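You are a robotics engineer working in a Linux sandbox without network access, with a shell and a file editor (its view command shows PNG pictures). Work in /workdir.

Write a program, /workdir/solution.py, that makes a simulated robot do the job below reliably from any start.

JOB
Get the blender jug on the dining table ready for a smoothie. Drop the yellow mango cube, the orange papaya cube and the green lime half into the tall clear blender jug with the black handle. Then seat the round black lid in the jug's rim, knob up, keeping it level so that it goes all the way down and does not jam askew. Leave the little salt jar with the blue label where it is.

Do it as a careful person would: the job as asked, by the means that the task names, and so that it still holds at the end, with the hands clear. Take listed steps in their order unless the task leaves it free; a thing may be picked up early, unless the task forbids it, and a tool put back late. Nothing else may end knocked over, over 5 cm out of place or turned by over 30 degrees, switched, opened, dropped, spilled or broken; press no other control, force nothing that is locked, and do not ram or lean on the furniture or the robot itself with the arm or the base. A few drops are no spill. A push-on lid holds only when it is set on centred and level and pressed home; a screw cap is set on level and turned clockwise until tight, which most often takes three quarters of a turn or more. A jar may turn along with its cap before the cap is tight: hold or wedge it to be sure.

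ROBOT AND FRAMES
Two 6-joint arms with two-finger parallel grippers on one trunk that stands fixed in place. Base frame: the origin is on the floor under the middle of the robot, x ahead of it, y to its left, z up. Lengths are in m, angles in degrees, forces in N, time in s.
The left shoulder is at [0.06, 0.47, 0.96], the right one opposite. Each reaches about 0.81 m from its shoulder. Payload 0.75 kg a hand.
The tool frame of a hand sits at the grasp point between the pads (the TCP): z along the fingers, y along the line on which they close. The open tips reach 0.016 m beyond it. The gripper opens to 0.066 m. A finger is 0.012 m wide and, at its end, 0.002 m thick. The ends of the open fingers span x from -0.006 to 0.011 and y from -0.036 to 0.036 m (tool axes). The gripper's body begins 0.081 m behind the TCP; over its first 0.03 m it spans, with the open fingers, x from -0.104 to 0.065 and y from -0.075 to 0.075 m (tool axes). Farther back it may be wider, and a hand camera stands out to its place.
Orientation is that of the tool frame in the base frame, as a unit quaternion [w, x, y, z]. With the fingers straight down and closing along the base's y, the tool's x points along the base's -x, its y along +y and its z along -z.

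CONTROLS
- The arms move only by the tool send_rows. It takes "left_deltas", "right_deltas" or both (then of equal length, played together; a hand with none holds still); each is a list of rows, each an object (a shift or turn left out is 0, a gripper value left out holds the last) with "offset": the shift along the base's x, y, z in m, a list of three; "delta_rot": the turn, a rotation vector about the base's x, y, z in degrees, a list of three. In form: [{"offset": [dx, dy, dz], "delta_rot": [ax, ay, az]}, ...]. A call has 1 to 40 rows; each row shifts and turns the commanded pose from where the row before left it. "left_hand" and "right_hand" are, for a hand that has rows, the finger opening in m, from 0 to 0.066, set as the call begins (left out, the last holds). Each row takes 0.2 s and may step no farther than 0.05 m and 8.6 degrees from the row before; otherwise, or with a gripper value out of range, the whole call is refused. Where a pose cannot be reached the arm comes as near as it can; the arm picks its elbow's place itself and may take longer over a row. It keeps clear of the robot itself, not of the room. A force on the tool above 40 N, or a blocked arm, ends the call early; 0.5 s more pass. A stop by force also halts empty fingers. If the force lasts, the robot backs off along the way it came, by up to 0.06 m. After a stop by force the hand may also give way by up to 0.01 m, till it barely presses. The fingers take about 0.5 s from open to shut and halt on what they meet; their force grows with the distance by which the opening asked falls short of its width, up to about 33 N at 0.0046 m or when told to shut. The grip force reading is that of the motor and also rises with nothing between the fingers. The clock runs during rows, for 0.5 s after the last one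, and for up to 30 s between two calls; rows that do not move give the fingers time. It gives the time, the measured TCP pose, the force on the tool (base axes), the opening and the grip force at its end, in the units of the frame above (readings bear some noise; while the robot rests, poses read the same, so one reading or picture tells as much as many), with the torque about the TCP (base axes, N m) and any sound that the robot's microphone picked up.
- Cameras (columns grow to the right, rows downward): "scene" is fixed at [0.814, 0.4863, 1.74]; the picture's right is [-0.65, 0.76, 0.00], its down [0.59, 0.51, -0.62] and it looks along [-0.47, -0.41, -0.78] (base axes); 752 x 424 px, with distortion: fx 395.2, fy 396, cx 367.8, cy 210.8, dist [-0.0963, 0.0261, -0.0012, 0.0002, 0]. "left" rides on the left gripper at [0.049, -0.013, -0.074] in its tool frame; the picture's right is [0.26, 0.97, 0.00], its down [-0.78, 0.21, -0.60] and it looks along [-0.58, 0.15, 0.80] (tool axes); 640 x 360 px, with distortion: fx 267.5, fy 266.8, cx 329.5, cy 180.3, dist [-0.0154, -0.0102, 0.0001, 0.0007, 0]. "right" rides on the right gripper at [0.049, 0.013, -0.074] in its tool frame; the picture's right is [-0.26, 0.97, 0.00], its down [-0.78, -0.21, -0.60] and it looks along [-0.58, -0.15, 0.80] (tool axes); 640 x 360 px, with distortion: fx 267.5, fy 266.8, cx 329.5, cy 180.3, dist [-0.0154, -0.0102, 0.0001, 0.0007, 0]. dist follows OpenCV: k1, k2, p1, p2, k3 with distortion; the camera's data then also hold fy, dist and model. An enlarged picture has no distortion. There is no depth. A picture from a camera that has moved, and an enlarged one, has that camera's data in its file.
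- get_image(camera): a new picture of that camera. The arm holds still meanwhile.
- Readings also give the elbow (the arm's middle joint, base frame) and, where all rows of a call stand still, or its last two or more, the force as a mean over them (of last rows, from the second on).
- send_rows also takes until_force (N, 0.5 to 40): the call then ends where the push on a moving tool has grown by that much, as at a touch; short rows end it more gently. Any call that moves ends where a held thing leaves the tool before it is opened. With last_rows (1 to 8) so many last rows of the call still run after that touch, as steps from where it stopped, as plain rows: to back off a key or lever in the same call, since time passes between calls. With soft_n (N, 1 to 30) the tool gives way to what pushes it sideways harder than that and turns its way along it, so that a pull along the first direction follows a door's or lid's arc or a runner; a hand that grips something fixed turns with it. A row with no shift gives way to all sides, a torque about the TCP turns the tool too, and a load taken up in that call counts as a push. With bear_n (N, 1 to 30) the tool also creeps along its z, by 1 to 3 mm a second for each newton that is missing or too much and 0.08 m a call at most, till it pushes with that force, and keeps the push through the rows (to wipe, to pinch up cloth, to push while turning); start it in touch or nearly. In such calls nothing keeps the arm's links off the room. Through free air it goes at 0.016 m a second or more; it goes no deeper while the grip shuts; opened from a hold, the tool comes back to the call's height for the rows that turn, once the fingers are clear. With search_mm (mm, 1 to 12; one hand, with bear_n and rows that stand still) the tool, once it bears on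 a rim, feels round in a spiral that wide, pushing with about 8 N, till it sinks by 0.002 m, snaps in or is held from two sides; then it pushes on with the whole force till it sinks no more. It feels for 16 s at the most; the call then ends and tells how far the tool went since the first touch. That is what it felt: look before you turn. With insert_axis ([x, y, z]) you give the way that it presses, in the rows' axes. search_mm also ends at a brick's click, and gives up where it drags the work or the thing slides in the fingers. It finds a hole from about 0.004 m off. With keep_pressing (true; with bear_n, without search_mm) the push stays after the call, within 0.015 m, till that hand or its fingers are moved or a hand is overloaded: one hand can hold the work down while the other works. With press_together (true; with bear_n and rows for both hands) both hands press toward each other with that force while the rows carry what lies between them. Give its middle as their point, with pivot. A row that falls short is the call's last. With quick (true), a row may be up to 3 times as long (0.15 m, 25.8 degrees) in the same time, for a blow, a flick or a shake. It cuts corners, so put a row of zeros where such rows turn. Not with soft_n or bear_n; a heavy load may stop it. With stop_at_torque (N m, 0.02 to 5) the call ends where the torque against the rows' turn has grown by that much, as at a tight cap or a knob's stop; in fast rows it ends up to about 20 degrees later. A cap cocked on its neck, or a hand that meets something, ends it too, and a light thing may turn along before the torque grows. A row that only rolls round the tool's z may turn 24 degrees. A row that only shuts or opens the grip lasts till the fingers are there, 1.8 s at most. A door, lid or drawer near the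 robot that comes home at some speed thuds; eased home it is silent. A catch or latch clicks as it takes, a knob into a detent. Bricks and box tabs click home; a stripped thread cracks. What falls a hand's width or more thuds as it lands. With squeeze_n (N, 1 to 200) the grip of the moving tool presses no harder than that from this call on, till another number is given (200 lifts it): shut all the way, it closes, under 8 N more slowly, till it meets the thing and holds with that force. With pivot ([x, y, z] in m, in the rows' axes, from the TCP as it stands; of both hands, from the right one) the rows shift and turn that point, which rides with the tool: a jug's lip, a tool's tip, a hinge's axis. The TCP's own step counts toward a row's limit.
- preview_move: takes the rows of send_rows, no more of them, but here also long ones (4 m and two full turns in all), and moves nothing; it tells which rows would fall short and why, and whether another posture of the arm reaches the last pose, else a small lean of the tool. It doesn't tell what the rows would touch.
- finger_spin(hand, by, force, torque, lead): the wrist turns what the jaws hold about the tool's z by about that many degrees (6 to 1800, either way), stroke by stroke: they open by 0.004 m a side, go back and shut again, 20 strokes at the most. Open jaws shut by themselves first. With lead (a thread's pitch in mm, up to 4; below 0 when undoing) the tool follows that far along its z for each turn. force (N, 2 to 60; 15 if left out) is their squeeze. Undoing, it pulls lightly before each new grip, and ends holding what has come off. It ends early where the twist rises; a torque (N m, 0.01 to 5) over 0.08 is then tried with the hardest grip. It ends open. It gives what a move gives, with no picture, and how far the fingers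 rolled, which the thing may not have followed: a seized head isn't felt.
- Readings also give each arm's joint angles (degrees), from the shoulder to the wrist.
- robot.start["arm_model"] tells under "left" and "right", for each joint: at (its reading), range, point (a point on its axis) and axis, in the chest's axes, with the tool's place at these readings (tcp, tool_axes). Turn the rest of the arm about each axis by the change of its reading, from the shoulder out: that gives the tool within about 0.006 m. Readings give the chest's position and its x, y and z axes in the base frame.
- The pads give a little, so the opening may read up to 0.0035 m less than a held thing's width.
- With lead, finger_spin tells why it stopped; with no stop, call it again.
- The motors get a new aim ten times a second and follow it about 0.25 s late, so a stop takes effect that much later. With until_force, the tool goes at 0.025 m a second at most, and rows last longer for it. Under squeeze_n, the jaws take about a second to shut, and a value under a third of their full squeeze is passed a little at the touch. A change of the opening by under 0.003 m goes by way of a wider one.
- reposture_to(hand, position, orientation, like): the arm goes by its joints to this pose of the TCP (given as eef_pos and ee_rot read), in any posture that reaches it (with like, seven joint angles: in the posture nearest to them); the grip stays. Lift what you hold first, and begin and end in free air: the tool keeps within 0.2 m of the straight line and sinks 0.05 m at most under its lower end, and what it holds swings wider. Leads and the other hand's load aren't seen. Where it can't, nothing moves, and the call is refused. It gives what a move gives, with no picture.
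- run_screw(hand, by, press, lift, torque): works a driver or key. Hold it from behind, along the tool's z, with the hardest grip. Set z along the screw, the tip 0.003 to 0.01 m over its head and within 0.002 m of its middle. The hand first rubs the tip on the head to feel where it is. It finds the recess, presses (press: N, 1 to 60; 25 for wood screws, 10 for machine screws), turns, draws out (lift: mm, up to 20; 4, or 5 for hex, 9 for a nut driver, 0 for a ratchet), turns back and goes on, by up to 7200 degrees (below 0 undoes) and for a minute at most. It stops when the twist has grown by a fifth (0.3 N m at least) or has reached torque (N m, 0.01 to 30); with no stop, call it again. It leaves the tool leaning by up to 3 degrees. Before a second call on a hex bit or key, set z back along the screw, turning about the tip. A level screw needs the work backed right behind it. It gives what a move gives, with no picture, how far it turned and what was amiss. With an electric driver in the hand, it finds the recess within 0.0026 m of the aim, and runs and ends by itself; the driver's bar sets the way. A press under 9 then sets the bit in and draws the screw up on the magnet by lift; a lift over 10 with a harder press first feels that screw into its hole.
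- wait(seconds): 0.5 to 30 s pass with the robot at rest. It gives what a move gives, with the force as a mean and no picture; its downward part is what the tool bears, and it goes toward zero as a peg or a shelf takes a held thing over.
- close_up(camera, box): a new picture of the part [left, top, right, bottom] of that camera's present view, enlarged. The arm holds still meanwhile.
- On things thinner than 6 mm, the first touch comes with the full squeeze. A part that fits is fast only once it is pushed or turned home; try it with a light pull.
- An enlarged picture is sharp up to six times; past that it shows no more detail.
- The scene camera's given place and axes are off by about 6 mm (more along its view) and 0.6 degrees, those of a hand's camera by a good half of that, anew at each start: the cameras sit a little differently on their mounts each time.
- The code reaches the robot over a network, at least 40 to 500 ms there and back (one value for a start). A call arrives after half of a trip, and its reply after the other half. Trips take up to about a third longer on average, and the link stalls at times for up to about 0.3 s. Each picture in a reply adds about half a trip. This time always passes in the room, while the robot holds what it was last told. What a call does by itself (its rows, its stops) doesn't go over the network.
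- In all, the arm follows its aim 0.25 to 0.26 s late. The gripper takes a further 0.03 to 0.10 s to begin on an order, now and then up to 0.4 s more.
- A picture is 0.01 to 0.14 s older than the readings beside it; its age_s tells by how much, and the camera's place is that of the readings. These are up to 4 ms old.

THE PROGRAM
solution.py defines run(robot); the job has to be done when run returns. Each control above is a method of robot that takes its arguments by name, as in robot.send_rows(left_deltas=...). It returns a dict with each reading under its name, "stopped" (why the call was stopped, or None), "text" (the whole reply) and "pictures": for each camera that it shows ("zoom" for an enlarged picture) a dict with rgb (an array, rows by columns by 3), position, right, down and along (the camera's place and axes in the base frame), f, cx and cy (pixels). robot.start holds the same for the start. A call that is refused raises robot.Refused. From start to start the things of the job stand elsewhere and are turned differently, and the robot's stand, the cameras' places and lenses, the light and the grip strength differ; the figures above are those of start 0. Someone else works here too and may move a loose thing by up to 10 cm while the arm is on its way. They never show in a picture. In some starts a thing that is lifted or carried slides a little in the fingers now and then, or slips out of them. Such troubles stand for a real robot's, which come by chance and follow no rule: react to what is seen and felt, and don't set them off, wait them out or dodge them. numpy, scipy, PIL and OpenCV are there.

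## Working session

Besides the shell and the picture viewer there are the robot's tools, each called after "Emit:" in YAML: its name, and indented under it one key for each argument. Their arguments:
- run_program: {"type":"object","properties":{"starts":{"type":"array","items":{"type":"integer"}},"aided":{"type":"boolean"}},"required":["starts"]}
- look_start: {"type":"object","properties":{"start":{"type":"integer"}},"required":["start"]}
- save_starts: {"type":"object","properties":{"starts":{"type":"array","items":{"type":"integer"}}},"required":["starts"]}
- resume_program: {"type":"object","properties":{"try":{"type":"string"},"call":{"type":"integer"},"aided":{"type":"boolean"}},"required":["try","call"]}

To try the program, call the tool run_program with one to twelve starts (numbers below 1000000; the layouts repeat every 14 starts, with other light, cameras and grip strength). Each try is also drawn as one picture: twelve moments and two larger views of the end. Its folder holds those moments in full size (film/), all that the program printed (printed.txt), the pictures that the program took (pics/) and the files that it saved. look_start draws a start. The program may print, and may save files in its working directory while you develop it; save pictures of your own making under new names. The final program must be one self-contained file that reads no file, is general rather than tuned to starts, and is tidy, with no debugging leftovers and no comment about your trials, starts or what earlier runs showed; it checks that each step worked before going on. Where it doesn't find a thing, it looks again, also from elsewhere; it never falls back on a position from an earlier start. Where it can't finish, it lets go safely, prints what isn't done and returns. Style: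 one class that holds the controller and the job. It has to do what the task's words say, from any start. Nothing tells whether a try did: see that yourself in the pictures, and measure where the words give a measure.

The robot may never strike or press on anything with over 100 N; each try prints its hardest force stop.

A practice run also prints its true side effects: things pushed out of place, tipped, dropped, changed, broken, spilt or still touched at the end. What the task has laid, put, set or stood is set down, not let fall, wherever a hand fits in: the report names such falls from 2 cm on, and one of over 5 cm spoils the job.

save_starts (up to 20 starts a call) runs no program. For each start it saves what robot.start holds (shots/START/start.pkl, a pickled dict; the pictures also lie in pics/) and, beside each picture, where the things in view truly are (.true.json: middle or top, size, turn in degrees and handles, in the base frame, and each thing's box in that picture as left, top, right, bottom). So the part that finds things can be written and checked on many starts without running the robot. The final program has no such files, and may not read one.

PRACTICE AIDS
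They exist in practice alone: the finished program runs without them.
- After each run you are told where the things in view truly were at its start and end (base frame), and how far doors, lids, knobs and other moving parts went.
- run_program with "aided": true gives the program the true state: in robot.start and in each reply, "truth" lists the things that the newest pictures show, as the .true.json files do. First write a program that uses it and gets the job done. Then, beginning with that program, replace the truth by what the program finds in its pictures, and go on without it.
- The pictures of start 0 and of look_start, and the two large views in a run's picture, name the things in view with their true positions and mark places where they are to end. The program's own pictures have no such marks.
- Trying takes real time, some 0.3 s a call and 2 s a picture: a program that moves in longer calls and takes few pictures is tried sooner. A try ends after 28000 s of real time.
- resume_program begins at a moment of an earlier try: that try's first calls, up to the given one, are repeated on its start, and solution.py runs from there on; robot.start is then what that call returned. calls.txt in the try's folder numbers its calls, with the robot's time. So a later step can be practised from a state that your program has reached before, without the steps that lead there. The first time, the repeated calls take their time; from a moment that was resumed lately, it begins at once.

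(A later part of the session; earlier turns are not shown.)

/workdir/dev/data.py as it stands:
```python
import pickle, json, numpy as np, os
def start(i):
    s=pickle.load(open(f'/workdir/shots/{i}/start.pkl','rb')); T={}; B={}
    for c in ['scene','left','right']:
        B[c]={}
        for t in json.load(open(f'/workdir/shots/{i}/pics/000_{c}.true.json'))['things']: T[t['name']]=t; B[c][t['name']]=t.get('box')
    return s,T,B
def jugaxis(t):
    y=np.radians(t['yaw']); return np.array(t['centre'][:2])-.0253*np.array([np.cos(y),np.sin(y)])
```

Emit:
run_program:
  starts: [1,9,12,13,5,10]
  aided: true

```text
start 1: the program ran to its end; ended at 180 s after 109 calls; force stops 0; side effects: none; picture: runs/011_start1/film.png
truly, at the start (base frame, m): mango chunk middle [0.431, 0.205, 0.831], turned 87.0 degrees; blender jug middle [0.434, 0.058, 0.923], turned -176.0 degrees; papaya chunk middle [0.509, 0.204, 0.831], turned -169.0 degrees; lime half middle [0.389, 0.386, 0.833], turned -8.0 degrees; blender lid middle [0.428, -0.214, 0.839], turned -120.0 degrees
truly, at the end (base frame, m): mango chunk middle [0.44, 0.032, 0.861], turned 57.0 degrees; blender jug middle [0.434, 0.058, 0.923], turned -177.0 degrees; papaya chunk middle [0.443, 0.088, 0.861], turned -63.0 degrees; lime half middle [0.48, 0.055, 0.863], turned -33.0 degrees; blender lid middle [0.458, 0.06, 1.032], turned -105.0 degrees
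'salt'}
[ 50 t 84.9] survey  LOST {'salt'}
[ 52 t 88.7] survey  LOST {'salt'}
[ 53 t 88.7] look_closely l lime tilt 2 in tool (-1.0 -5.6 116.1) vs true (-4.7 -6.3 -3.9) lean/yaw (-0.0 0.0 -0.0) share 0.92
[ 55 t 91.2] look_closely l lime tilt 0 in tool (-3.8 6.5 37.4) vs true (-1.3 -2.0 -1.9) lean/yaw (-0.0 0.1 0.0) share 0.86
[ 59 t 95.2] look_closely l lime tilt 0 in tool (-0.4 -0.3 41.3) vs true (-1.8 -2.0 -1.6) lean/yaw (0.0 0.1 0.0) share 0.86
[ 61 t 97.9] look_closely l lime tilt 0 in tool (-1.7 1.8 -1.9) vs true (-0.2 0.1 -1.3) lean/yaw (0.0 0.2 -0.0) share 0.86
[ 63 t102.5] grip lime -> True width 0.0505
[ 67 t111.1] survey  LOST {'salt'}
   .. call 68 heard thud
[ 68 t112.9] release l at (460.6 62.1 1069.5) tilt 20 jug est (6.0 -0.6 0.0) shift (5.1 2.0 -10.5)
[ 70 t117.9] survey  LOST {'salt'}
[ 71 t117.9] survey  LOST {'salt'}
[ 73 t123.5] survey  LOST {'salt'}
[ 74 t123.5] look_closely r lid tilt 47 in tool (-0.9 4.9 114.6) vs true (1.8 -0.2 4.1) lean/yaw (1.6 -0.3 0.0) share 0.89
[ 76 t126.8] look_closely r lid tilt 47 in tool (1.0 -1.6 37.5) vs true (1.6 -3.9 3.8) lean/yaw (1.4 -1.2 0.0) share 0.80
[ 78 t130.2] look_closely r lid tilt 47 in tool (-0.2 -2.8 0.9) vs true (2.8 -4.6 3.8) lean/yaw (1.7 -0.7 0.0) share 0.61
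[ 80 t134.9] grip lid -> True width 0.0504
[ 82 t137.9] survey  LOST {'salt'}
[ 87 t144.6] post_watcher scene (-0.2 -1.8 0.1) (0.5 -0.2) left (-19.3 -4.5 -2.7) (-0.1 2.2) 0.89/217 0.85/209
[ 92 t153.9] measure_lid (2.7 -1.5 39.3)(-1.0 -0.8) TRUE (0.7 -1.3 40.5) tilt 1 | s (5.5 0.4 42.9)(-1.6 -1.3) 0.89/85 0.82/99 | l (2.0 -2.6 39.7)(-0.7 -0.8) 0.92/105 0.82/159
[ 96 t158.0] measure_lid (-0.7 0.2 19.7)(0.2 0.1) TRUE (-2.3 -0.3 21.5) tilt 1 | s (0.8 1.3 21.4)(-0.7 -0.3) 0.90/85 0.82/80 | l (-0.7 -1.3 19.6)(0.5 0.0) 0.95/104 0.81/143
[ 99 t162.1] measure_lid (-0.7 -0.6 -1.5)(-0.1 -0.3) TRUE (-2.3 -0.3 0.5) tilt 1 | s (1.0 0.6 0.8)(-0.9 -0.6) 0.91/86 0.81/71 | l (0.1 -2.7 -2.1)(0.1 -0.5) 0.94/101 0.78/109
[102 t164.1] measure_lid (0.3 -0.0 -2.1)(-0.6 -0.1) TRUE (-1.3 0.7 -0.5) tilt 0 | s (2.2 1.2 0.6)(-1.3 -0.6) 0.91/86 0.83/72 | l (1.1 -2.1 -2.6)(-0.5 -0.3) 0.93/99 0.79/110
[103 t166.2] press_lid_home -> True
[104 t167.6] release r at (454.6 52.8 1064.3) tilt 49 jug est (-0.5 -2.8 7.5) shift (-1.2 -0.4 -10.5)
[108 t174.7] measure_lid (0.5 -0.2 -1.8)(-0.9 -0.1) TRUE (-1.3 0.7 -0.5) tilt 0 | s (2.6 1.5 1.6)(-1.4 -0.3) 0.93/116 0.82/71 | l (1.2 -2.3 -2.4)(-0.6 -0.3) 0.86/115 0.77/107
The lid is seated.
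pictures 48 calls 109 time 179.4

start 9: the program ran to its end; ended at 185 s after 107 calls; force stops 0; side effects: none; picture: runs/011_start9/film.png
truly, at the start (base frame, m): mango chunk middle [0.355, 0.192, 0.831], turned -60.0 degrees; blender jug middle [0.438, 0.029, 0.923], turned 101.0 degrees; papaya chunk middle [0.597, 0.153, 0.831], turned -128.0 degrees; lime half middle [0.4, 0.362, 0.833], turned 145.0 degrees; blender lid middle [0.452, -0.251, 0.839], turned 136.0 degrees
truly, at the end (base frame, m): mango chunk middle [0.473, -0.007, 0.858], turned 158.0 degrees; blender jug middle [0.438, 0.029, 0.923], turned 101.0 degrees; papaya chunk middle [0.411, -0.006, 0.858], turned -70.0 degrees; lime half middle [0.444, 0.025, 0.868], turned 87.0 degrees; blender lid middle [0.443, 0.007, 1.032], turned 159.0 degrees
 papaya tilt 50 in tool (-1.5 -0.7 -1.0) vs true (2.6 0.3 -0.4) lean/yaw (-0.2 0.0 53.8) share 0.86
[ 40 t 74.8] grip papaya -> True width 0.0273
   .. call 45 heard thud, thud
[ 45 t 85.1] release l at (440.3 7.3 1069.7) tilt 24 jug est (1.2 -0.7 0.0) shift (-1.4 9.3 -14.9)
[ 51 t 94.4] look_closely l lime tilt 1 in tool (-6.5 -1.0 116.3) vs true (0.2 -2.4 -4.8) lean/yaw (0.0 0.0 0.0) share 0.92
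[ 53 t 97.0] look_closely l lime tilt 0 in tool (0.5 1.9 38.5) vs true (0.3 -1.3 -2.5) lean/yaw (0.0 0.1 0.0) share 0.85
[ 55 t 99.6] look_closely l lime tilt 0 in tool (-0.6 1.0 -1.4) vs true (0.3 -0.5 -1.0) lean/yaw (0.1 0.3 0.0) share 0.82
[ 57 t104.0] grip lime -> True width 0.0509
   .. call 62 heard thud
[ 62 t114.6] release l at (437.9 8.0 1071.2) tilt 24 jug est (-0.4 -0.3 0.0) shift (-3.1 9.7 -14.9)
[ 68 t124.5] look_closely r lid tilt 33 in tool (-5.0 -0.8 121.0) vs true (3.3 0.2 1.7) lean/yaw (-0.6 -0.4 0.0) share 0.91
[ 70 t127.7] look_closely r lid tilt 33 in tool (0.4 4.6 37.2) vs true (0.2 3.2 2.1) lean/yaw (-0.6 -0.5 0.0) share 0.87
[ 72 t129.2] look_closely r lid tilt 33 in tool (1.4 0.8 41.1) vs true (-1.0 3.0 2.3) lean/yaw (-0.5 -1.4 -0.0) share 0.90
[ 74 t132.3] look_closely r lid tilt 34 in tool (-0.2 1.3 -0.9) vs true (-2.7 4.4 2.3) lean/yaw (-0.6 -1.7 0.0) share 0.85
[ 76 t136.8] grip lid -> True width 0.0496
[ 83 t146.8] post_watcher scene (-0.2 6.3 2.4) (-0.2 -0.7) left (-3.7 -1.7 2.8) (-0.5 0.9) 0.92/225 0.78/191
[ 87 t154.9] measure_lid (0.4 1.0 42.4)(-0.1 0.3) TRUE (-0.8 1.8 44.5) tilt 0 | s (3.3 2.2 45.1)(-0.4 0.2) 0.92/86 0.87/135 | l (-0.8 1.1 43.2)(0.2 0.2) 0.85/94 0.77/147
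[ 94 t163.2] measure_lid (-0.9 -0.8 19.5)(-0.2 0.4) TRUE (-1.8 -0.2 21.5) tilt 1 | s (-0.7 -0.8 19.7)(-1.4 0.7) 0.89/83 0.86/108 | l (-1.3 -0.7 19.7)(0.8 0.1) 0.86/90 0.76/135
[ 97 t168.2] measure_lid (-0.2 0.5 -1.6)(0.2 -0.2) TRUE (-0.8 0.8 0.5) tilt 1 | s (1.9 1.4 0.7)(-0.0 -0.2) 0.91/85 0.88/94 | l (0.5 -1.2 -2.1)(0.2 -0.6) 0.93/96 0.71/98
[100 t170.2] measure_lid (0.6 1.1 -2.8)(-0.5 -0.1) TRUE (-0.8 1.8 -0.5) tilt 0 | s (3.1 2.0 0.1)(-0.9 -0.1) 0.91/85 0.86/91 | l (1.4 -0.4 -3.4)(-0.5 -0.4) 0.91/94 0.72/98
[101 t172.2] press_lid_home -> True
[102 t173.6] release r at (440.2 8.4 1067.0) tilt 35 jug est (-3.5 4.3 4.1) shift (-5.9 14.9 -14.9)
[106 t180.1] measure_lid (1.4 1.7 -2.7)(-0.6 -0.0) TRUE (0.2 2.8 -0.5) tilt 0 | s (4.1 2.8 0.5)(-0.8 0.0) 0.94/118 0.87/91 | l (2.0 0.2 -3.3)(-0.5 -0.4) 0.89/118 0.72/100
The lid is seated.
pictures 46 calls 107 time 185.2

start 12: the program ran to its end; ended at 206 s after 141 calls; force stops 0; side effects: none; picture: runs/011_start12/film.png
truly, at the start (base frame, m): mango chunk middle [0.411, 0.274, 0.831], turned -39.0 degrees; blender jug middle [0.432, 0.076, 0.923], turned -178.0 degrees; papaya chunk middle [0.56, 0.244, 0.831], turned -168.0 degrees; lime half middle [0.41, 0.397, 0.833], turned -14.0 degrees; blender lid middle [0.412, -0.133, 0.839], turned 121.0 degrees
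truly, at the end (base frame, m): mango chunk middle [0.472, 0.048, 0.858], turned -64.0 degrees; blender jug middle [0.432, 0.076, 0.923], turned -178.0 degrees; papaya chunk middle [0.442, 0.105, 0.858], turned 108.0 degrees; lime half middle [0.438, 0.056, 0.867], turned 27.0 degrees; blender lid middle [0.455, 0.078, 1.032], turned 127.0 degrees
ook_closely l lime tilt 0 in tool (-0.9 0.6 -0.9) vs true (0.6 0.1 -1.0) lean/yaw (0.1 0.1 -0.0) share 0.72
[ 70 t110.0] grip lime -> True width 0.0498
   .. call 75 heard thud
[ 75 t120.6] release l at (450.7 85.7 1075.9) tilt 21 jug est (-3.6 5.3 0.0) shift (-8.5 16.3 -5.9)
[ 81 t130.7] look_closely r lid tilt 51 in tool (-5.1 -16.8 115.3) vs true (7.0 -7.9 4.9) lean/yaw (4.6 1.4 0.0) share 0.91
[ 83 t133.7] look_closely r lid tilt 51 in tool (1.1 -5.7 39.8) vs true (10.0 -10.8 4.7) lean/yaw (4.7 1.7 0.0) share 0.83
[ 85 t135.1] look_closely r lid tilt 51 in tool (-0.5 -0.1 39.8) vs true (10.7 -10.6 5.2) lean/yaw (4.8 1.7 0.0) share 0.86
[ 87 t138.1] look_closely r lid tilt 51 in tool (1.8 0.2 -0.9) vs true (9.0 -11.1 4.3) lean/yaw (4.2 1.6 0.0) share 0.79
[ 89 t142.1] grip lid -> True width 0.0499
[ 96 t151.0] post_watcher scene (9.7 -11.5 -0.2) (-0.5 -0.3) left (-6.0 5.9 -2.7) (-0.5 1.6) 0.87/214 0.83/203
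[100 t158.8] measure_lid (14.1 -8.6 41.8)(-0.6 -0.9) TRUE (11.7 -7.9 42.5) tilt 2 | s (15.8 -9.2 44.3)(-1.4 -0.9) 0.91/86 0.82/114 | l (17.0 -11.0 40.2)(-0.4 -1.1) 0.88/105 0.77/152
[107 t165.4] measure_lid (-0.3 0.4 49.4)(0.5 0.1) TRUE (-2.3 1.1 49.5) tilt 1 | s (1.6 0.2 51.6)(-0.0 -0.0) 0.90/84 0.83/136 | l (1.7 -1.8 48.3)(0.7 -0.1) 0.91/117 0.80/157
[114 t172.9] measure_lid (-1.5 -2.2 17.4)(-1.1 -0.1) TRUE (-3.3 -0.9 17.5) tilt 1 | s (1.0 -2.7 20.4)(-1.7 -0.5) 0.93/88 0.86/109 | l (0.3 -4.2 15.9)(-0.7 -0.3) 0.92/99 0.73/127
[121 t179.2] measure_lid (2.1 1.2 26.6)(1.1 -0.6) TRUE (-0.3 2.1 27.5) tilt 2 | s (3.9 0.9 28.7)(0.2 -1.1) 0.94/88 0.84/122 | l (3.8 -0.7 25.4)(1.5 -0.6) 0.91/102 0.75/136
[128 t185.5] measure_lid (0.6 -0.2 15.0)(-0.5 0.5) TRUE (-0.3 1.1 14.5) tilt 0 | s (3.5 -0.9 18.8)(-1.3 0.1) 0.92/87 0.84/101 | l (2.8 -2.2 13.3)(-0.0 0.3) 0.93/101 0.75/130
[131 t189.7] measure_lid (0.4 1.9 0.5)(0.6 -0.9) TRUE (-1.3 3.1 1.5) tilt 1 | s (1.6 2.2 1.6)(0.4 -1.7) 0.93/88 0.85/93 | l (2.2 -0.4 -1.1)(0.7 -0.6) 0.92/97 0.75/104
[134 t191.6] measure_lid (-0.3 0.2 -0.9)(0.0 0.0) TRUE (-2.3 1.1 -0.5) tilt 0 | s (0.4 0.6 -0.4)(-0.2 -0.7) 0.94/89 0.86/95 | l (1.6 -2.2 -2.6)(0.1 0.3) 0.93/98 0.77/106
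[135 t193.4] press_lid_home -> True
[136 t194.7] release r at (454.3 69.8 1065.8) tilt 51 jug est (-2.0 -3.6 5.2) shift (4.1 -0.6 -5.9)
[140 t201.7] measure_lid (-0.2 0.5 -1.0)(-0.0 -0.0) TRUE (-2.3 1.1 -0.5) tilt 0 | s (1.3 0.5 0.6)(-0.2 -0.8) 0.95/119 0.86/95 | l (1.8 -2.0 -2.7)(0.0 0.3) 0.96/126 0.75/103
The lid is seated.
pictures 60 calls 141 time 206.2

start 13: the program ran to its end; ended at 259 s after 153 calls; force stops 0; side effects: blender jug was pushed out of place; picture: runs/011_start13/film.png
truly, at the start (base frame, m): mango chunk middle [0.37, 0.374, 0.831], turned -138.0 degrees; blender jug middle [0.616, 0.07, 0.923], turned -39.0 degrees; papaya chunk middle [0.636, 0.36, 0.831], turned -100.0 degrees; lime half middle [0.295, 0.409, 0.833], turned -143.0 degrees; blender lid middle [0.382, -0.204, 0.839], turned -30.0 degrees
truly, at the end (base frame, m): mango chunk middle [0.549, 0.128, 0.86], turned -100.0 degrees; blender jug middle [0.557, 0.08, 0.923], turned -37.0 degrees; papaya chunk middle [0.547, 0.065, 0.858], turned -152.0 degrees; lime half middle [0.513, 0.097, 0.863], turned -161.0 degrees; blender lid middle [0.538, 0.094, 1.032], turned 7.0 degrees
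4.5) lean/yaw (1.1 1.8 0.0) share 0.58
[ 93 t162.7] look_closely l lid tilt 37 in tool (0.1 1.8 39.1) vs true (1.6 43.9 -3.6) lean/yaw (0.1 1.8 0.0) share 0.59
[ 96 t167.9] look_closely l lid NOT SEEN 0.50 46
[100 t173.5] look_closely l lid tilt 37 in tool (1.2 -3.6 135.4) vs true (3.1 31.0 -11.7) lean/yaw (1.9 -1.8 0.0) share 0.69
[103 t178.7] look_closely l lid tilt 41 in tool (-5.7 -6.3 47.0) vs true (2.5 19.0 -13.9) lean/yaw (2.8 -2.5 0.0) share 0.66
[105 t181.1] look_closely l lid tilt 41 in tool (-7.4 -3.2 48.0) vs true (5.5 8.5 -15.6) lean/yaw (4.8 -3.2 0.0) share 0.87
[107 t183.4] look_closely l lid tilt 41 in tool (-1.6 0.2 40.5) vs true (6.5 8.6 -14.7) lean/yaw (5.0 -3.2 0.0) share 0.86
[109 t186.8] look_closely l lid tilt 49 in tool (-0.1 -4.0 2.1) vs true (3.5 5.4 -14.4) lean/yaw (4.7 -3.5 0.0) share 0.79
[111 t189.1] look_closely l lid tilt 49 in tool (-1.4 -0.4 1.2) vs true (4.3 4.6 -13.8) lean/yaw (5.2 -3.2 0.0) share 0.86
[113 t193.1] grip lid -> True width 0.0493
[121 t209.1] post_watcher scene (7.0 30.4 -2.7) (-0.2 -0.7) right (-15.0 4.6 1.5) (3.2 3.6) 0.84/207 0.93/227
[125 t217.8] measure_lid (9.9 22.8 59.0)(-1.2 0.7) TRUE (10.2 23.8 58.5) tilt 1 | s (0.6 13.2 47.6)(-2.0 -0.2) 0.85/80 0.86/149 | r (9.8 22.2 59.2)(-1.4 1.1) 0.89/117 0.92/206
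[130 t223.7] measure_lid (-0.6 -0.2 46.8)(0.1 -0.1) TRUE (0.2 -0.2 47.5) tilt 0 | s (-1.0 0.2 47.0)(0.7 -0.3) 0.91/87 0.87/156 | r (2.1 0.9 45.4)(-0.5 -0.2) 0.96/113 0.90/172
[137 t232.2] measure_lid (0.3 2.1 19.6)(0.7 0.1) TRUE (0.2 0.8 19.5) tilt 0 | s (0.1 2.1 19.3)(1.0 -0.3) 0.91/87 0.86/135 | r (0.7 1.9 19.3)(0.2 0.3) 0.95/95 0.89/155
[140 t234.8] measure_lid (-0.8 -0.4 19.4)(-0.1 0.2) TRUE (0.2 -1.2 18.5) tilt 1 | s (-0.6 -0.3 19.4)(0.2 -0.3) 0.91/86 0.85/136 | r (-0.4 -0.4 19.0)(-0.6 0.4) 0.95/98 0.90/155
[143 t239.0] measure_lid (-1.1 -0.2 0.5)(0.4 0.4) TRUE (-0.8 -1.2 -0.5) tilt 0 | s (-0.5 0.4 1.1)(0.7 -0.2) 0.90/84 0.82/107 | r (0.8 0.8 -1.2)(-0.1 0.2) 0.95/93 0.91/124
[146 t242.0] measure_lid (0.5 -0.4 0.2)(0.7 0.5) TRUE (1.2 -1.2 -0.5) tilt 0 | s (1.1 0.5 1.0)(1.1 0.0) 0.90/85 0.83/109 | r (2.4 0.3 -1.4)(0.2 0.3) 0.95/91 0.92/125
[147 t244.6] press_lid_home -> True
[148 t246.2] release l at (528.1 100.8 1045.2) tilt 50 jug est (-2.2 1.3 -13.5) shift (-3.7 25.5 6.6)
[152 t252.8] measure_lid (0.5 -0.5 -0.1)(0.2 0.1) TRUE (1.2 -1.2 -0.5) tilt 0 | s (-0.5 -0.8 -0.7)(0.8 -0.0) 0.95/123 0.81/106 | r (2.5 0.8 -1.7)(-0.0 0.1) 0.95/125 0.91/124
The lid is seated.
pictures 66 calls 153 time 258.9

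start 5: the program ran to its end; ended at 236 s after 158 calls; force stops 0; side effects: none; picture: runs/011_start5/film.png
truly, at the start (base frame, m): mango chunk middle [0.423, 0.385, 0.831], turned 76.0 degrees; blender jug middle [0.48, 0.12, 0.923], turned -157.0 degrees; papaya chunk middle [0.477, 0.292, 0.831], turned -82.0 degrees; lime half middle [0.319, 0.434, 0.833], turned -112.0 degrees; blender lid middle [0.366, -0.21, 0.839], turned 15.0 degrees
truly, at the end (base frame, m): mango chunk middle [0.531, 0.147, 0.859], turned 35.0 degrees; blender jug middle [0.48, 0.12, 0.923], turned -157.0 degrees; papaya chunk middle [0.498, 0.164, 0.86], turned -87.0 degrees; lime half middle [0.467, 0.125, 0.87], turned -145.0 degrees; blender lid middle [0.501, 0.128, 1.032], turned 26.0 degrees
) lean/yaw (-2.9 1.5 0.0) share 0.73
[ 88 t137.4] take lid FAILED
[ 93 t149.0] look_closely r lid tilt 25 in tool (0.7 5.8 115.1) vs true (0.3 4.0 2.2) lean/yaw (1.6 1.3 0.0) share 0.90
[ 95 t150.9] look_closely r lid tilt 25 in tool (0.2 -2.7 38.1) vs true (0.8 1.2 2.2) lean/yaw (2.1 1.1 0.0) share 0.90
[ 99 t155.1] look_closely r lid tilt 25 in tool (0.6 -0.5 -1.2) vs true (0.7 0.2 2.7) lean/yaw (1.9 0.8 0.0) share 0.85
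[101 t158.2] grip lid -> True width 0.0504
[104 t163.9] release r at (390.0 -57.6 865.4) tilt 26 jug est (-3.4 -2.1 0.0) shift (-11.2 -5.8 -0.7)
[105 t165.7] put_down -> True
[111 t178.8] look_closely l lid tilt 25 in tool (0.6 -14.8 122.4) vs true (-6.8 -11.5 -1.3) lean/yaw (-2.0 4.7 0.0) share 0.86
[113 t180.9] look_closely l lid tilt 25 in tool (-0.4 5.8 37.5) vs true (-5.4 -5.0 0.1) lean/yaw (-3.3 3.6 0.0) share 0.85
[116 t183.0] look_closely l lid tilt 25 in tool (0.3 -1.6 38.9) vs true (-5.6 -5.1 0.5) lean/yaw (-3.5 3.6 0.0) share 0.86
[119 t186.0] look_closely l lid tilt 25 in tool (-0.5 0.9 0.1) vs true (-5.1 -3.4 0.4) lean/yaw (-3.4 1.8 -0.0) share 0.85
[121 t189.0] grip lid -> True width 0.0512
[129 t202.2] post_watcher scene (-7.2 -7.0 -0.6) (0.1 -0.1) right (-2.3 4.6 5.8) (1.3 1.3) 0.91/224 0.82/202
[134 t209.4] measure_lid (-3.0 -7.5 48.6)(1.1 -1.3) TRUE (-5.3 -7.9 46.5) tilt 2 | s (-7.4 -8.8 44.4)(1.4 2.2) 0.95/98 0.89/158 | r (-17.6 -31.4 57.4)(-1.8 -1.0) 0.75/98 0.81/154
[141 t216.0] measure_lid (-3.1 -0.4 18.4)(-0.1 2.9) TRUE (-1.3 0.1 18.5) tilt 3 | s (-3.2 -0.8 17.9)(-0.0 3.0) 0.93/89 0.88/129 | r (-4.0 -1.2 18.9)(-0.4 2.8) 0.95/107 0.76/136
[145 t218.6] measure_lid (-0.5 -0.5 18.6)(0.0 0.0) TRUE (-0.3 0.1 19.5) tilt 1 | s (-0.7 -1.1 17.9)(0.2 0.1) 0.94/92 0.88/133 | r (-1.1 -0.8 18.9)(-0.2 -0.0) 0.94/105 0.81/145
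[148 t222.1] measure_lid (-1.1 -0.8 -0.3)(-0.5 -0.2) TRUE (-0.3 0.1 0.5) tilt 1 | s (-1.4 -1.0 -0.4)(-0.2 0.3) 0.94/89 0.88/113 | r (-0.3 0.2 -1.0)(-0.7 -0.4) 0.93/103 0.81/113
[151 t223.5] measure_lid (0.0 0.4 -1.1)(0.2 -0.1) TRUE (0.7 1.1 -0.5) tilt 0 | s (-0.4 0.2 -1.3)(0.5 0.3) 0.95/91 0.87/110 | r (1.0 1.5 -1.8)(-0.0 -0.4) 0.94/103 0.80/112
[152 t224.7] press_lid_home -> True
[153 t225.9] release l at (499.0 131.8 1061.9) tilt 28 jug est (-0.3 -0.8 4.2) shift (-15.0 -11.9 -0.7)
[157 t231.4] measure_lid (-2.7 -1.8 -1.4)(0.3 -0.4) TRUE (-2.3 -1.9 -0.5) tilt 0 | s (-5.4 -6.4 -6.6)(0.0 -0.3) 0.93/116 0.87/112 | r (-2.6 -1.0 -1.7)(0.3 -0.4) 0.91/122 0.82/114
The lid is seated.
pictures 68 calls 158 time 235.8

start 10: the program ran to its end; ended at 382 s after 307 calls; force stops 0; side effects: none; picture: runs/011_start10/film.png
truly, at the start (base frame, m): mango chunk middle [0.403, 0.243, 0.831], turned -27.0 degrees; blender jug middle [0.566, 0.046, 0.923], turned -5.0 degrees; papaya chunk middle [0.49, 0.255, 0.831], turned -48.0 degrees; lime half middle [0.318, 0.364, 0.833], turned -7.0 degrees; blender lid middle [0.359, -0.081, 0.839], turned 101.0 degrees
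truly, at the end (base frame, m): mango chunk middle [0.403, 0.243, 0.831], turned -27.0 degrees; blender jug middle [0.566, 0.046, 0.923], turned -5.0 degrees; papaya chunk middle [0.569, 0.065, 0.858], turned 31.0 degrees; lime half middle [0.525, 0.052, 0.864], turned -10.0 degrees; blender lid middle [0.359, -0.081, 0.839], turned 101.0 degrees
ook_closely l mango tilt 15 in tool (2.5 1.4 121.3) vs true (0.9 0.3 -6.4) lean/yaw (0.2 -0.0 -24.0) share 0.91
[237 t272.3] look_closely l mango NOT SEEN 0.85 55
[241 t275.9] look_closely l mango tilt 15 in tool (-0.1 2.8 123.0) vs true (1.0 0.4 -6.5) lean/yaw (0.2 -0.0 -23.8) share 0.91
[243 t278.7] look_closely l mango NOT SEEN 0.86 56
[247 t282.2] look_closely l mango tilt 15 in tool (0.7 0.8 120.0) vs true (1.2 0.4 -6.3) lean/yaw (0.2 -0.0 -23.8) share 0.91
[250 t286.1] look_closely l mango NOT SEEN 0.86 56
[251 t288.2] take mango FAILED
[257 t296.5] look_closely l papaya tilt 10 in tool (-2.4 2.3 121.4) vs true (-1.4 -0.5 -2.7) lean/yaw (-0.2 0.1 134.3) share 0.86
[260 t301.5] look_closely l papaya tilt 0 in tool (-1.1 0.5 38.4) vs true (-0.5 0.6 -2.0) lean/yaw (-0.2 0.1 134.5) share 0.86
[265 t308.5] move l ok=True calls 5 at (490.9 257.9 838.0) err (-0.9 0.3 -0.5)
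[266 t308.5] look_closely l papaya tilt 0 in tool (-1.7 -0.3 -1.3) vs true (0.1 1.8 -1.2) lean/yaw (-0.0 0.1 135.0) share 0.85
[268 t314.0] grip papaya -> True width 0.0272
   .. call 272 heard thud
[272 t323.2] release l at (536.8 54.9 1070.6) tilt 34 jug est (0.1 4.3 0.0) shift (-8.7 14.4 -4.5)
[278 t331.9] look_closely l lime tilt 2 in tool (-0.9 0.8 118.9) vs true (-1.4 -2.6 -5.1) lean/yaw (-0.0 0.0 -0.0) share 0.89
[281 t335.7] look_closely l lime tilt 0 in tool (0.2 0.8 36.5) vs true (-0.2 -0.4 -2.0) lean/yaw (0.0 -0.0 0.0) share 0.82
[283 t338.5] look_closely l lime tilt 0 in tool (-1.2 0.3 -1.6) vs true (0.1 0.7 -1.1) lean/yaw (0.1 0.1 0.0) share 0.74
   !! call 285 STOPPED stopped in row 7 (left hand): the held thing left the tool; the commanded pose is now the measured one
[287 t346.0] release l at (317.0 363.0 888.7) tilt 1 jug est (-7.1 7.2 0.0) shift (-16.0 17.3 -4.5)
[287 t346.0] grip lime -> False width 0.0661
[287 t346.0] take lime FAILED
[292 t352.4] look_closely l lime tilt 1 in tool (-2.2 -3.3 121.2) vs true (-1.1 -3.3 -4.8) lean/yaw (0.0 -0.0 -0.0) share 0.91
[294 t355.1] look_closely l lime tilt 0 in tool (0.1 1.0 36.9) vs true (-0.4 -0.6 -1.8) lean/yaw (0.0 0.0 0.0) share 0.83
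[297 t359.1] look_closely l lime tilt 0 in tool (-0.3 1.0 0.3) vs true (0.3 0.7 -1.6) lean/yaw (0.1 0.1 0.0) share 0.77
[299 t363.7] grip lime -> True width 0.0505
   .. call 305 heard thud
[305 t376.6] release l at (529.6 58.3 1084.3) tilt 34 jug est (-6.9 6.9 0.0) shift (-15.9 17.4 -4.5)
Not done: the mango is not in the jug.
Not done: the lid is not seated.
pictures 134 calls 307 time 381.4
```

```bash
cd /workdir && ls runs/011_start10 && cut -c1-200 runs/011_start10/printed.txt | head -40; echo; cut -c1-200 runs/011_start13/printed.txt | head -50
```

```text
calls.txt
film
film.png
log.pkl
pics
printed.txt
solution.py
[  2 t  0.0] survey mango(11.0 -14.3 0.0) jug(8.7 -9.8 0.0) lime(16.3 -16.9 0.0) salt(648.3 236.7 820.0) lid(11.2 -10.5 0.5) papaya(8.1 -12.2 0.0) shift (0.0 0.0 -4.5) h1
[  7 t  4.9] look_closely l mango tilt 0 in tool (11.3 10.9 114.2) vs true (-3.1 -2.1 1.6) lean/yaw (-0.2 0.1 152.9) share 0.92
[ 10 t  9.3] look_closely l mango tilt 15 in tool (-3.1 4.9 45.1) vs true (2.6 1.7 -4.6) lean/yaw (-0.2 0.1 155.4) share 0.91
[ 12 t 11.0] look_closely l mango NOT SEEN 0.75 49
[ 16 t 14.9] look_closely l mango tilt 20 in tool (1.4 -2.0 124.8) vs true (2.3 -0.5 -7.1) lean/yaw (-0.1 0.0 154.9) share 0.88
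[ 20 t 20.2] look_closely l mango NOT SEEN 0.82 53
[ 24 t 23.9] look_closely l mango tilt 20 in tool (2.9 0.9 121.9) vs true (2.7 -0.2 -7.8) lean/yaw (-0.1 0.1 154.8) share 0.92
[ 28 t 29.2] look_closely l mango NOT SEEN 0.86 56
[ 32 t 32.8] look_closely l mango tilt 20 in tool (0.8 -0.8 119.3) vs true (2.3 -0.4 -6.7) lean/yaw (-0.0 -0.0 155.0) share 0.89
[ 36 t 38.2] look_closely l mango NOT SEEN 0.89 58
[ 40 t 41.9] look_closely l mango tilt 20 in tool (2.6 0.8 121.3) vs true (1.3 -0.2 -5.2) lean/yaw (-0.0 -0.0 158.6) share 0.92
[ 43 t 46.1] look_closely l mango NOT SEEN 0.89 58
[ 47 t 49.8] look_closely l mango tilt 15 in tool (2.9 -3.7 124.4) vs true (0.9 0.1 -6.4) lean/yaw (0.2 -0.0 -24.3) share 0.92
[ 50 t 53.7] look_closely l mango NOT SEEN 0.88 57
[ 54 t 57.2] look_closely l mango tilt 15 in tool (1.6 -0.7 121.9) vs true (1.1 -0.1 -6.2) lean/yaw (0.2 -0.0 -23.8) share 0.92
[ 55 t 59.9] take mango FAILED
[ 60 t 67.9] look_closely l mango tilt 15 in tool (-2.7 1.1 123.3) vs true (1.1 0.3 -6.6) lean/yaw (0.2 -0.0 -23.7) share 0.92
[ 62 t 70.6] look_closely l mango NOT SEEN 0.86 56
[ 66 t 74.3] look_closely l mango tilt 15 in tool (1.0 -1.8 121.9) vs true (1.3 0.1 -6.3) lean/yaw (0.2 -0.0 -24.0) share 0.91
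[ 69 t 78.2] look_closely l mango NOT SEEN 0.85 55
[ 73 t 81.8] look_closely l mango tilt 15 in tool (1.2 -1.8 122.1) vs true (1.3 0.2 -6.2) lean/yaw (0.2 -0.0 -23.7) share 0.91
[ 75 t 84.5] look_closely l mango NOT SEEN 0.86 56
[ 79 t 88.0] look_closely l mango tilt 15 in tool (0.4 -0.2 121.5) vs true (1.4 0.1 -7.0) lean/yaw (0.2 -0.0 -23.8) share 0.91
[ 81 t 90.8] look_closely l mango NOT SEEN 0.86 56
[ 85 t 94.3] look_closely l mango tilt 15 in tool (1.4 1.1 119.9) vs true (0.8 0.3 -6.0) lean/yaw (0.2 -0.0 -23.4) share 0.92
[ 88 t 98.2] look_closely l mango NOT SEEN 0.85 55
[ 92 t101.7] look_closely l mango tilt 15 in tool (-0.2 -1.3 122.1) vs true (1.3 0.3 -6.5) lean/yaw (0.2 -0.0 -24.1) share 0.91
[ 95 t105.6] look_closely l mango NOT SEEN 0.88 57
[ 99 t109.2] look_closely l mango tilt 15 in tool (-0.6 -1.0 120.7) vs true (1.5 0.3 -6.7) lean/yaw (0.2 -0.0 -24.6) share 0.88
[102 t113.2] look_closely l mango NOT SEEN 0.86 56
[103 t115.2] take mango FAILED
[108 t123.5] look_closely l mango tilt 15 in tool (-4.3 -1.9 122.0) vs true (1.1 0.1 -6.4) lean/yaw (0.1 -0.0 -23.2) share 0.92
[110 t126.2] look_closely l mango NOT SEEN 0.83 54
[114 t129.9] look_closely l mango tilt 15 in tool (-0.2 -1.0 122.5) vs true (1.4 0.1 -6.8) lean/yaw (0.2 -0.0 -23.9) share 0.92
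[117 t133.9] look_closely l mango NOT SEEN 0.85 55
[121 t137.6] look_closely l mango tilt 15 in tool (0.4 2.6 120.6) vs true (0.6 0.2 -5.7) lean/yaw (0.1 -0.0 -22.7) share 0.89
[124 t141.6] look_closely l mango NOT SEEN 0.86 56
[128 t145.3] look_closely l mango tilt 15 in tool (1.4 0.6 121.7) vs true (1.3 0.3 -6.7) lean/yaw (0.2 -0.0 155.7) share 0.92
[130 t148.1] look_closely l mango NOT SEEN 0.86 56
[134 t151.5] look_closely l mango tilt 15 in tool (0.4 0.9 118.3) vs true (1.1 0.1 -6.2) lean/yaw (0.2 -0.0 -22.9) share 0.91

[  2 t  0.0] survey papaya(11.6 2.7 0.0) salt(651.9 304.8 820.0) mango(17.8 4.6 0.0) lime(26.0 7.7 0.0) jug(10.5 4.5 0.0) lid(12.1 11.2 0.5) shift (0.0 0.0 6.6) h2
[  7 t  6.7] look_closely l mango tilt 1 in tool (21.4 8.1 118.6) vs true (-5.0 15.5 0.7) lean/yaw (0.1 -0.1 38.1) share 0.88
[  9 t 11.0] look_closely l mango tilt 1 in tool (-9.0 -2.6 43.1) vs true (-2.8 6.6 -1.4) lean/yaw (-0.0 -0.0 37.2) share 0.86
[ 12 t 14.5] look_closely l mango tilt 0 in tool (-1.1 1.7 39.1) vs true (-1.5 6.9 -0.7) lean/yaw (0.1 0.1 37.3) share 0.89
[ 14 t 17.9] look_closely l mango tilt 0 in tool (-5.1 -1.1 1.5) vs true (1.1 2.7 -2.5) lean/yaw (0.3 -0.2 37.1) share 0.89
[ 16 t 20.1] look_closely l mango tilt 0 in tool (0.8 0.5 -0.3) vs true (1.8 3.4 -2.0) lean/yaw (0.5 -0.1 36.8) share 0.92
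[ 18 t 26.6] grip mango -> True width 0.0278
   .. call 23 heard thud
[ 23 t 39.1] release l at (586.8 90.7 1066.9) tilt 38 jug est (53.8 -6.1 0.0) shift (-16.0 -1.2 6.6)
[ 31 t 54.9] look_closely l papaya tilt 40 in tool (6.4 -11.6 132.2) vs true (-13.3 -3.5 -14.4) lean/yaw (0.2 0.2 75.7) share 0.91
[ 35 t 62.5] move l ok=True calls 4 at (621.1 388.1 854.3) err (0.4 -0.2 0.1)
[ 36 t 62.5] look_closely l papaya tilt 45 in tool (-11.7 5.3 49.6) vs true (-6.6 -18.4 -12.7) lean/yaw (0.1 0.3 -16.9) share 0.74
[ 38 t 64.9] look_closely l papaya tilt 45 in tool (2.4 3.3 36.4) vs true (-5.5 -14.6 -11.9) lean/yaw (0.2 0.2 -15.3) share 0.71
[ 40 t 67.2] look_closely l papaya tilt 45 in tool (-0.4 -1.6 36.8) vs true (-6.6 -13.0 -10.8) lean/yaw (0.1 0.2 70.4) share 0.72
[ 44 t 74.0] move l ok=True calls 4 at (629.8 350.5 831.3) err (0.6 -0.1 1.8)
[ 45 t 74.0] look_closely l papaya tilt 45 in tool (-0.9 1.9 -0.5) vs true (-4.1 -13.3 -7.9) lean/yaw (-0.2 0.3 70.5) share 0.77
[ 47 t 80.2] grip papaya -> True width 0.0244
   .. call 51 heard thud
[ 51 t 91.8] release l at (527.4 84.6 1070.8) tilt 26 jug est (-5.4 -12.4 0.0) shift (-15.4 -15.9 6.6)
[ 57 t101.4] look_closely l lime tilt 1 in tool (13.7 21.3 115.5) vs true (-2.2 18.1 -2.3) lean/yaw (0.0 -0.0 -0.0) share 0.92
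[ 60 t104.4] look_closely l lime tilt 1 in tool (6.7 -1.5 130.3) vs true (-6.5 16.9 -6.1) lean/yaw (0.0 0.0 -0.0) share 0.92
[ 64 t110.6] look_closely l lime tilt 0 in tool (-5.1 -8.1 35.9) vs true (-2.5 6.8 -2.6) lean/yaw (0.1 0.0 0.0) share 0.91
[ 66 t112.5] look_closely l lime tilt 0 in tool (-1.7 1.9 38.5) vs true (-1.6 8.2 -1.6) lean/yaw (0.0 0.1 -0.0) share 0.92
[ 69 t117.3] look_closely l lime tilt 0 in tool (-3.3 -5.6 -1.3) vs true (-0.8 3.1 -1.1) lean/yaw (0.0 0.1 0.0) share 0.89
[ 71 t119.6] look_closely l lime tilt 1 in tool (1.0 2.3 -0.8) vs true (0.2 4.2 -0.4) lean/yaw (0.1 0.1 0.0) share 0.91
[ 73 t124.9] grip lime -> True width 0.0484
   .. call 80 heard thud
[ 80 t139.9] release l at (516.8 97.7 1084.1) tilt 23 jug est (-15.6 0.0 0.0) shift (-25.8 -3.3 6.6)
[ 87 t154.7] look_closely l lid tilt 49 in tool (16.1 23.8 107.1) vs true (-2.5 36.0 -5.8) lean/yaw (2.9 1.2 0.0) share 0.59
[ 90 t157.8] look_closely l lid tilt 41 in tool (4.6 1.5 115.8) vs true (-0.1 42.8 -4.5) lean/yaw (1.1 1.8 0.0) share 0.58
[ 93 t162.7] look_closely l lid tilt 37 in tool (0.1 1.8 39.1) vs true (1.6 43.9 -3.6) lean/yaw (0.1 1.8 0.0) share 0.59
[ 96 t167.9] look_closely l lid NOT SEEN 0.50 46
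[100 t173.5] look_closely l lid tilt 37 in tool (1.2 -3.6 135.4) vs true (3.1 31.0 -11.7) lean/yaw (1.9 -1.8 0.0) share 0.69
[103 t178.7] look_closely l lid tilt 41 in tool (-5.7 -6.3 47.0) vs true (2.5 19.0 -13.9) lean/yaw (2.8 -2.5 0.0) share 0.66
[105 t181.1] look_closely l lid tilt 41 in tool (-7.4 -3.2 48.0) vs true (5.5 8.5 -15.6) lean/yaw (4.8 -3.2 0.0) share 0.87
[107 t183.4] look_closely l lid tilt 41 in tool (-1.6 0.2 40.5) vs true (6.5 8.6 -14.7) lean/yaw (5.0 -3.2 0.0) share 0.86
[109 t186.8] look_closely l lid tilt 49 in tool (-0.1 -4.0 2.1) vs true (3.5 5.4 -14.4) lean/yaw (4.7 -3.5 0.0) share 0.79
[111 t189.1] look_closely l lid tilt 49 in tool (-1.4 -0.4 1.2) vs true (4.3 4.6 -13.8) lean/yaw (5.2 -3.2 0.0) share 0.86
[113 t193.1] grip lid -> True width 0.0493
[121 t209.1] post_watcher scene (7.0 30.4 -2.7) (-0.2 -0.7) right (-15.0 4.6 1.5) (3.2 3.6) 0.84/207 0.93/227
[125 t217.8] measure_lid (9.9 22.8 59.0)(-1.2 0.7) TRUE (10.2 23.8 58.5) tilt 1 | s (0.6 13.2 47.6)(-2.0 -0.2) 0.85/80 0.86/149 | r (9.8 22.2 59.2)(-1.4 1.1) 0.89/117 0.92/206
[130 t223.7] measure_lid (-0.6 -0.2 46.8)(0.1 -0.1) TRUE (0.2 -0.2 47.5) tilt 0 | s (-1.0 0.2 47.0)(0.7 -0.3) 0.91/87 0.87/156 | r (2.1 0.9 45.4)(-0.5 -0.2) 0.96/113 0.90/172
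[137 t232.2] measure_lid (0.3 2.1 19.6)(0.7 0.1) TRUE (0.2 0.8 19.5) tilt 0 | s (0.1 2.1 19.3)(1.0 -0.3) 0.91/87 0.86/135 | r (0.7 1.9 19.3)(0.2 0.3) 0.95/95 0.89/155
[140 t234.8] measure_lid (-0.8 -0.4 19.4)(-0.1 0.2) TRUE (0.2 -1.2 18.5) tilt 1 | s (-0.6 -0.3 19.4)(0.2 -0.3) 0.91/86 0.85/136 | r (-0.4 -0.4 19.0)(-0.6 0.4) 0.95/98 0.90/155
[143 t239.0] measure_lid (-1.1 -0.2 0.5)(0.4 0.4) TRUE (-0.8 -1.2 -0.5) tilt 0 | s (-0.5 0.4 1.1)(0.7 -0.2) 0.90/84 0.82/107 | r (0.8 0.8 -1.2)(-0.1 0.2) 0.95/93 0.91/124
[146 t242.0] measure_lid (0.5 -0.4 0.2)(0.7 0.5) TRUE (1.2 -1.2 -0.5) tilt 0 | s (1.1 0.5 1.0)(1.1 0.0) 0.90/85 0.83/109 | r (2.4 0.3 -1.4)(0.2 0.3) 0.95/91 0.92/125
[147 t244.6] press_lid_home -> True
[148 t246.2] release l at (528.1 100.8 1045.2) tilt 50 jug est (-2.2 1.3 -13.5) shift (-3.7 25.5 6.6)
[152 t252.8] measure_lid (0.5 -0.5 -0.1)(0.2 0.1) TRUE (1.2 -1.2 -0.5) tilt 0 | s (-0.5 -0.8 -0.7)(0.8 -0.0) 0.95/123 0.81/106 | r (2.5 0.8 -1.7)(-0.0 0.1) 0.95/125 0.91/124
The lid is seated.
```

```bash
cd /workdir && cat dev/show.py dev/lib.py dev/t10.py; cut -c1-200 runs/011_start5/printed.txt | head -45
```

```text
# usage: show.py run call call ... : pictures taken at those calls
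from lib import *
def load(run):
    d=glob.glob(f'/workdir/runs/{run}*/')[0]; L=pickle.load(open(d+'log.pkl','rb'))
    files=[f for f in sorted(glob.glob(d+'pics/*.png')) if not os.path.basename(f).startswith('000')]
    for n,x in enumerate(L):
        for c,p in (x[2].get('pictures') or {}).items(): p['file']=d+f'pics/000_{c}.png' if n==0 else files.pop(0)
    return L
def filled(p): return dict(p,rgb=cv2.imread(p['file'])[:,:,::-1].copy())
def pic(L,n,cam=None):
    P=L[n][2]['pictures']; return filled(P[cam] if cam else list(P.values())[0])
if __name__=='__main__':
    L=load(sys.argv[1]); ims=[]
    if len(sys.argv)==2: print(' '.join(f"{n}:{x[0][0]}{x[1].get('camera','')[:1]}" for n,x in enumerate(L) if x[2].get('pictures'))); sys.exit()
    for a in sys.argv[2:]:
        im=bgr(make_view(pic(L,int(a),'scene' if a=='0' else None)),.75); cv2.putText(im,a,(5,25),0,.8,(0,255,255),2); ims.append(im)
    grid(ims,min(3,len(ims)) if len(ims)!=4 else 2,(640,360))
import glob,pickle,sys,json
sys.path.insert(0,'/workdir/dev')
for f in sorted(glob.glob('/workdir/src/[a-y]_*.py')): exec(compile(open(f).read(),f,'exec'))
from data import *
np.set_printoptions(linewidth=200,suppress=True,precision=2)
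def bgr(view,g=.6): return np.ascontiguousarray((255*(view['rgb'][:,:,::-1]/255.)**g).astype(np.uint8))
def draw(im,view,groups,pose,k=1,col=(0,255,255),nrm=0):
    for g in groups:
        for u,n in zip(project(view,place(pose,g[1])),g[2]):
            if np.abs(u).max()<3000:
                q=(u+.5)*k-.5; cv2.circle(im,(int(q[0]*16),int(q[1]*16)),12,col,-1,cv2.LINE_AA,4)
                if nrm: cv2.line(im,tuple(q.astype(int)),tuple((q+nrm*n).astype(int)),(0,0,255))
    return im
def grid(ims,n,size=None,out='/workdir/pics/a.png'):
    size=size or ims[0].shape[1::-1]; ims=[cv2.resize(i,size,interpolation=cv2.INTER_AREA) for i in ims]
    ims+=[np.zeros_like(ims[0])]*(-len(ims)%n)
    cv2.imwrite(out,np.vstack([np.hstack(ims[i:i+n]) for i in range(0,len(ims),n)]))
def truthof(r): return {t['name']:t for t in r.get('truth',[])}
from lib import *
def V(run,n):
    d=glob.glob(f'/workdir/runs/{run}*/')[0]+'pics/'+n
    j=json.load(open(d+'.json')) if os.path.exists(d+'.json') else json.load(open(d[:d.rindex('/')]+'/000_scene.json'))
    return make_view(dict(j,rgb=cv2.imread(d+'.png')[:,:,::-1]))
for n,pts in (('028_zoom',[(395,218)]),('034_right',[(326,78),(373,183),(402,155),(373,165)]),('118_zoom',[(400,218),(455,257),(368,250),(345,270),(400,120),(400,290)])):
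    v=V('009',n); print(n,[(p[0],p[1][:2].round(3)) for p in colour_patches(v,.35)])
    hsv=cv2.cvtColor((cv2.GaussianBlur(v['rgb'],(0,0),2)/table_colour(v)).astype(np.float32),cv2.COLOR_RGB2HSV)
    print([hsv[y,x] for x,y in pts])
[  2 t  0.0] survey salt(646.3 305.0 820.0) lid(12.6 5.4 0.5) papaya(6.2 2.0 0.0) jug(8.8 5.0 0.0) mango(6.7 1.4 0.0) lime(11.3 0.9 0.0) shift (0.0 0.0 -0.7) h2
[  7 t  4.7] look_closely l mango tilt 15 in tool (3.7 -13.3 113.3) vs true (-0.7 -9.4 4.6) lean/yaw (0.0 -0.0 81.7) share 0.86
[  9 t  7.2] look_closely l mango tilt 5 in tool (1.8 4.4 43.8) vs true (-0.9 -5.2 0.7) lean/yaw (0.0 -0.3 82.1) share 0.85
[ 11 t  8.4] look_closely l mango tilt 5 in tool (-1.6 0.7 39.2) vs true (-0.0 -4.8 -0.3) lean/yaw (-0.0 -0.2 81.0) share 0.88
[ 13 t 10.9] look_closely l mango tilt 5 in tool (-0.4 3.9 2.6) vs true (0.5 -1.2 -2.0) lean/yaw (-0.4 0.1 79.6) share 0.82
[ 15 t 12.2] look_closely l mango tilt 5 in tool (-1.2 -0.5 0.1) vs true (1.0 -1.3 -1.9) lean/yaw (-0.3 0.1 79.6) share 0.82
[ 17 t 17.5] grip mango -> True width 0.0275
   .. call 22 heard thud
[ 22 t 27.4] release l at (501.8 136.4 1072.0) tilt 20 jug est (3.4 2.3 0.0) shift (-5.4 -2.6 -0.7)
[ 28 t 37.0] look_closely l papaya tilt 40 in tool (-11.0 22.5 116.3) vs true (13.4 -7.3 5.7) lean/yaw (-0.1 -0.1 100.0) share 0.91
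[ 31 t 38.8] look_closely l papaya tilt 40 in tool (-0.7 -0.2 116.4) vs true (13.2 -6.4 5.3) lean/yaw (-0.1 -0.1 101.4) share 0.83
[ 34 t 41.9] look_closely l papaya tilt 40 in tool (9.1 -1.5 33.9) vs true (9.3 2.8 4.3) lean/yaw (0.0 0.0 101.5) share 0.88
[ 37 t 44.1] look_closely l papaya tilt 40 in tool (-0.7 -0.5 41.1) vs true (10.0 3.1 5.0) lean/yaw (-0.1 0.1 101.0) share 0.92
[ 40 t 47.5] look_closely l papaya tilt 40 in tool (1.0 0.3 -0.8) vs true (8.6 4.8 4.0) lean/yaw (-0.2 -0.4 103.3) share 0.83
[ 42 t 52.9] grip papaya -> True width 0.0244
   .. call 46 heard thud
[ 46 t 61.6] release l at (510.2 140.7 1070.7) tilt 20 jug est (10.9 7.2 0.0) shift (2.1 2.5 -0.7)
[ 52 t 68.6] look_closely l lime tilt 1 in tool (-0.5 -19.8 117.7) vs true (3.2 -14.3 -4.0) lean/yaw (0.0 0.0 -0.0) share 0.85
[ 54 t 70.5] look_closely l lime tilt 0 in tool (4.3 7.5 39.3) vs true (0.5 -7.1 -2.2) lean/yaw (0.0 0.1 -0.0) share 0.85
[ 57 t 72.6] look_closely l lime tilt 0 in tool (-0.9 -0.2 38.8) vs true (0.9 -7.2 -1.0) lean/yaw (-0.0 0.1 -0.0) share 0.91
[ 59 t 75.1] look_closely l lime tilt 0 in tool (2.4 4.0 1.7) vs true (0.2 -3.8 -1.5) lean/yaw (-0.0 0.1 0.0) share 0.75
[ 61 t 76.4] look_closely l lime tilt 0 in tool (-0.2 1.4 -1.8) vs true (0.3 -2.9 -1.0) lean/yaw (-0.0 0.1 -0.0) share 0.77
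[ 63 t 80.5] grip lime -> True width 0.0501
   .. call 69 heard thud
[ 69 t 91.6] release l at (496.8 134.2 1088.1) tilt 20 jug est (-2.3 0.6 0.0) shift (-10.9 -4.0 -0.7)
[ 76 t104.4] look_closely l lid NOT SEEN 0.45 74
[ 76 t104.4] take lid FAILED
[ 82 t120.9] look_closely l lid NOT SEEN 0.49 59
[ 82 t120.9] take lid FAILED
[ 88 t137.4] look_closely l lid tilt 53 in tool (-28.3 53.2 147.5) vs true (5.7 -1.2 8.8) lean/yaw (-2.9 1.5 0.0) share 0.73
[ 88 t137.4] take lid FAILED
[ 93 t149.0] look_closely r lid tilt 25 in tool (0.7 5.8 115.1) vs true (0.3 4.0 2.2) lean/yaw (1.6 1.3 0.0) share 0.90
[ 95 t150.9] look_closely r lid tilt 25 in tool (0.2 -2.7 38.1) vs true (0.8 1.2 2.2) lean/yaw (2.1 1.1 0.0) share 0.90
[ 99 t155.1] look_closely r lid tilt 25 in tool (0.6 -0.5 -1.2) vs true (0.7 0.2 2.7) lean/yaw (1.9 0.8 0.0) share 0.85
[101 t158.2] grip lid -> True width 0.0504
[104 t163.9] release r at (390.0 -57.6 865.4) tilt 26 jug est (-3.4 -2.1 0.0) shift (-11.2 -5.8 -0.7)
[105 t165.7] put_down -> True
[111 t178.8] look_closely l lid tilt 25 in tool (0.6 -14.8 122.4) vs true (-6.8 -11.5 -1.3) lean/yaw (-2.0 4.7 0.0) share 0.86
[113 t180.9] look_closely l lid tilt 25 in tool (-0.4 5.8 37.5) vs true (-5.4 -5.0 0.1) lean/yaw (-3.3 3.6 0.0) share 0.85
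[116 t183.0] look_closely l lid tilt 25 in tool (0.3 -1.6 38.9) vs true (-5.6 -5.1 0.5) lean/yaw (-3.5 3.6 0.0) share 0.86
[119 t186.0] look_closely l lid tilt 25 in tool (-0.5 0.9 0.1) vs true (-5.1 -3.4 0.4) lean/yaw (-3.4 1.8 -0.0) share 0.85
[121 t189.0] grip lid -> True width 0.0512
[129 t202.2] post_watcher scene (-7.2 -7.0 -0.6) (0.1 -0.1) right (-2.3 4.6 5.8) (1.3 1.3) 0.91/224 0.82/202
[134 t209.4] measure_lid (-3.0 -7.5 48.6)(1.1 -1.3) TRUE (-5.3 -7.9 46.5) tilt 2 | s (-7.4 -8.8 44.4)(1.4 2.2) 0.95/98 0.89/158 | r (-17.6 -31.4 57.4)(-1.8 -1.0) 0.75/98 0.81/154
[141 t216.0] measure_lid (-3.1 -0.4 18.4)(-0.1 2.9) TRUE (-1.3 0.1 18.5) tilt 3 | s (-3.2 -0.8 17.9)(-0.0 3.0) 0.93/89 0.88/129 | r (-4.0 -1.2 18.9)(-0.4 2.8) 0.95/107 0.76/136
```

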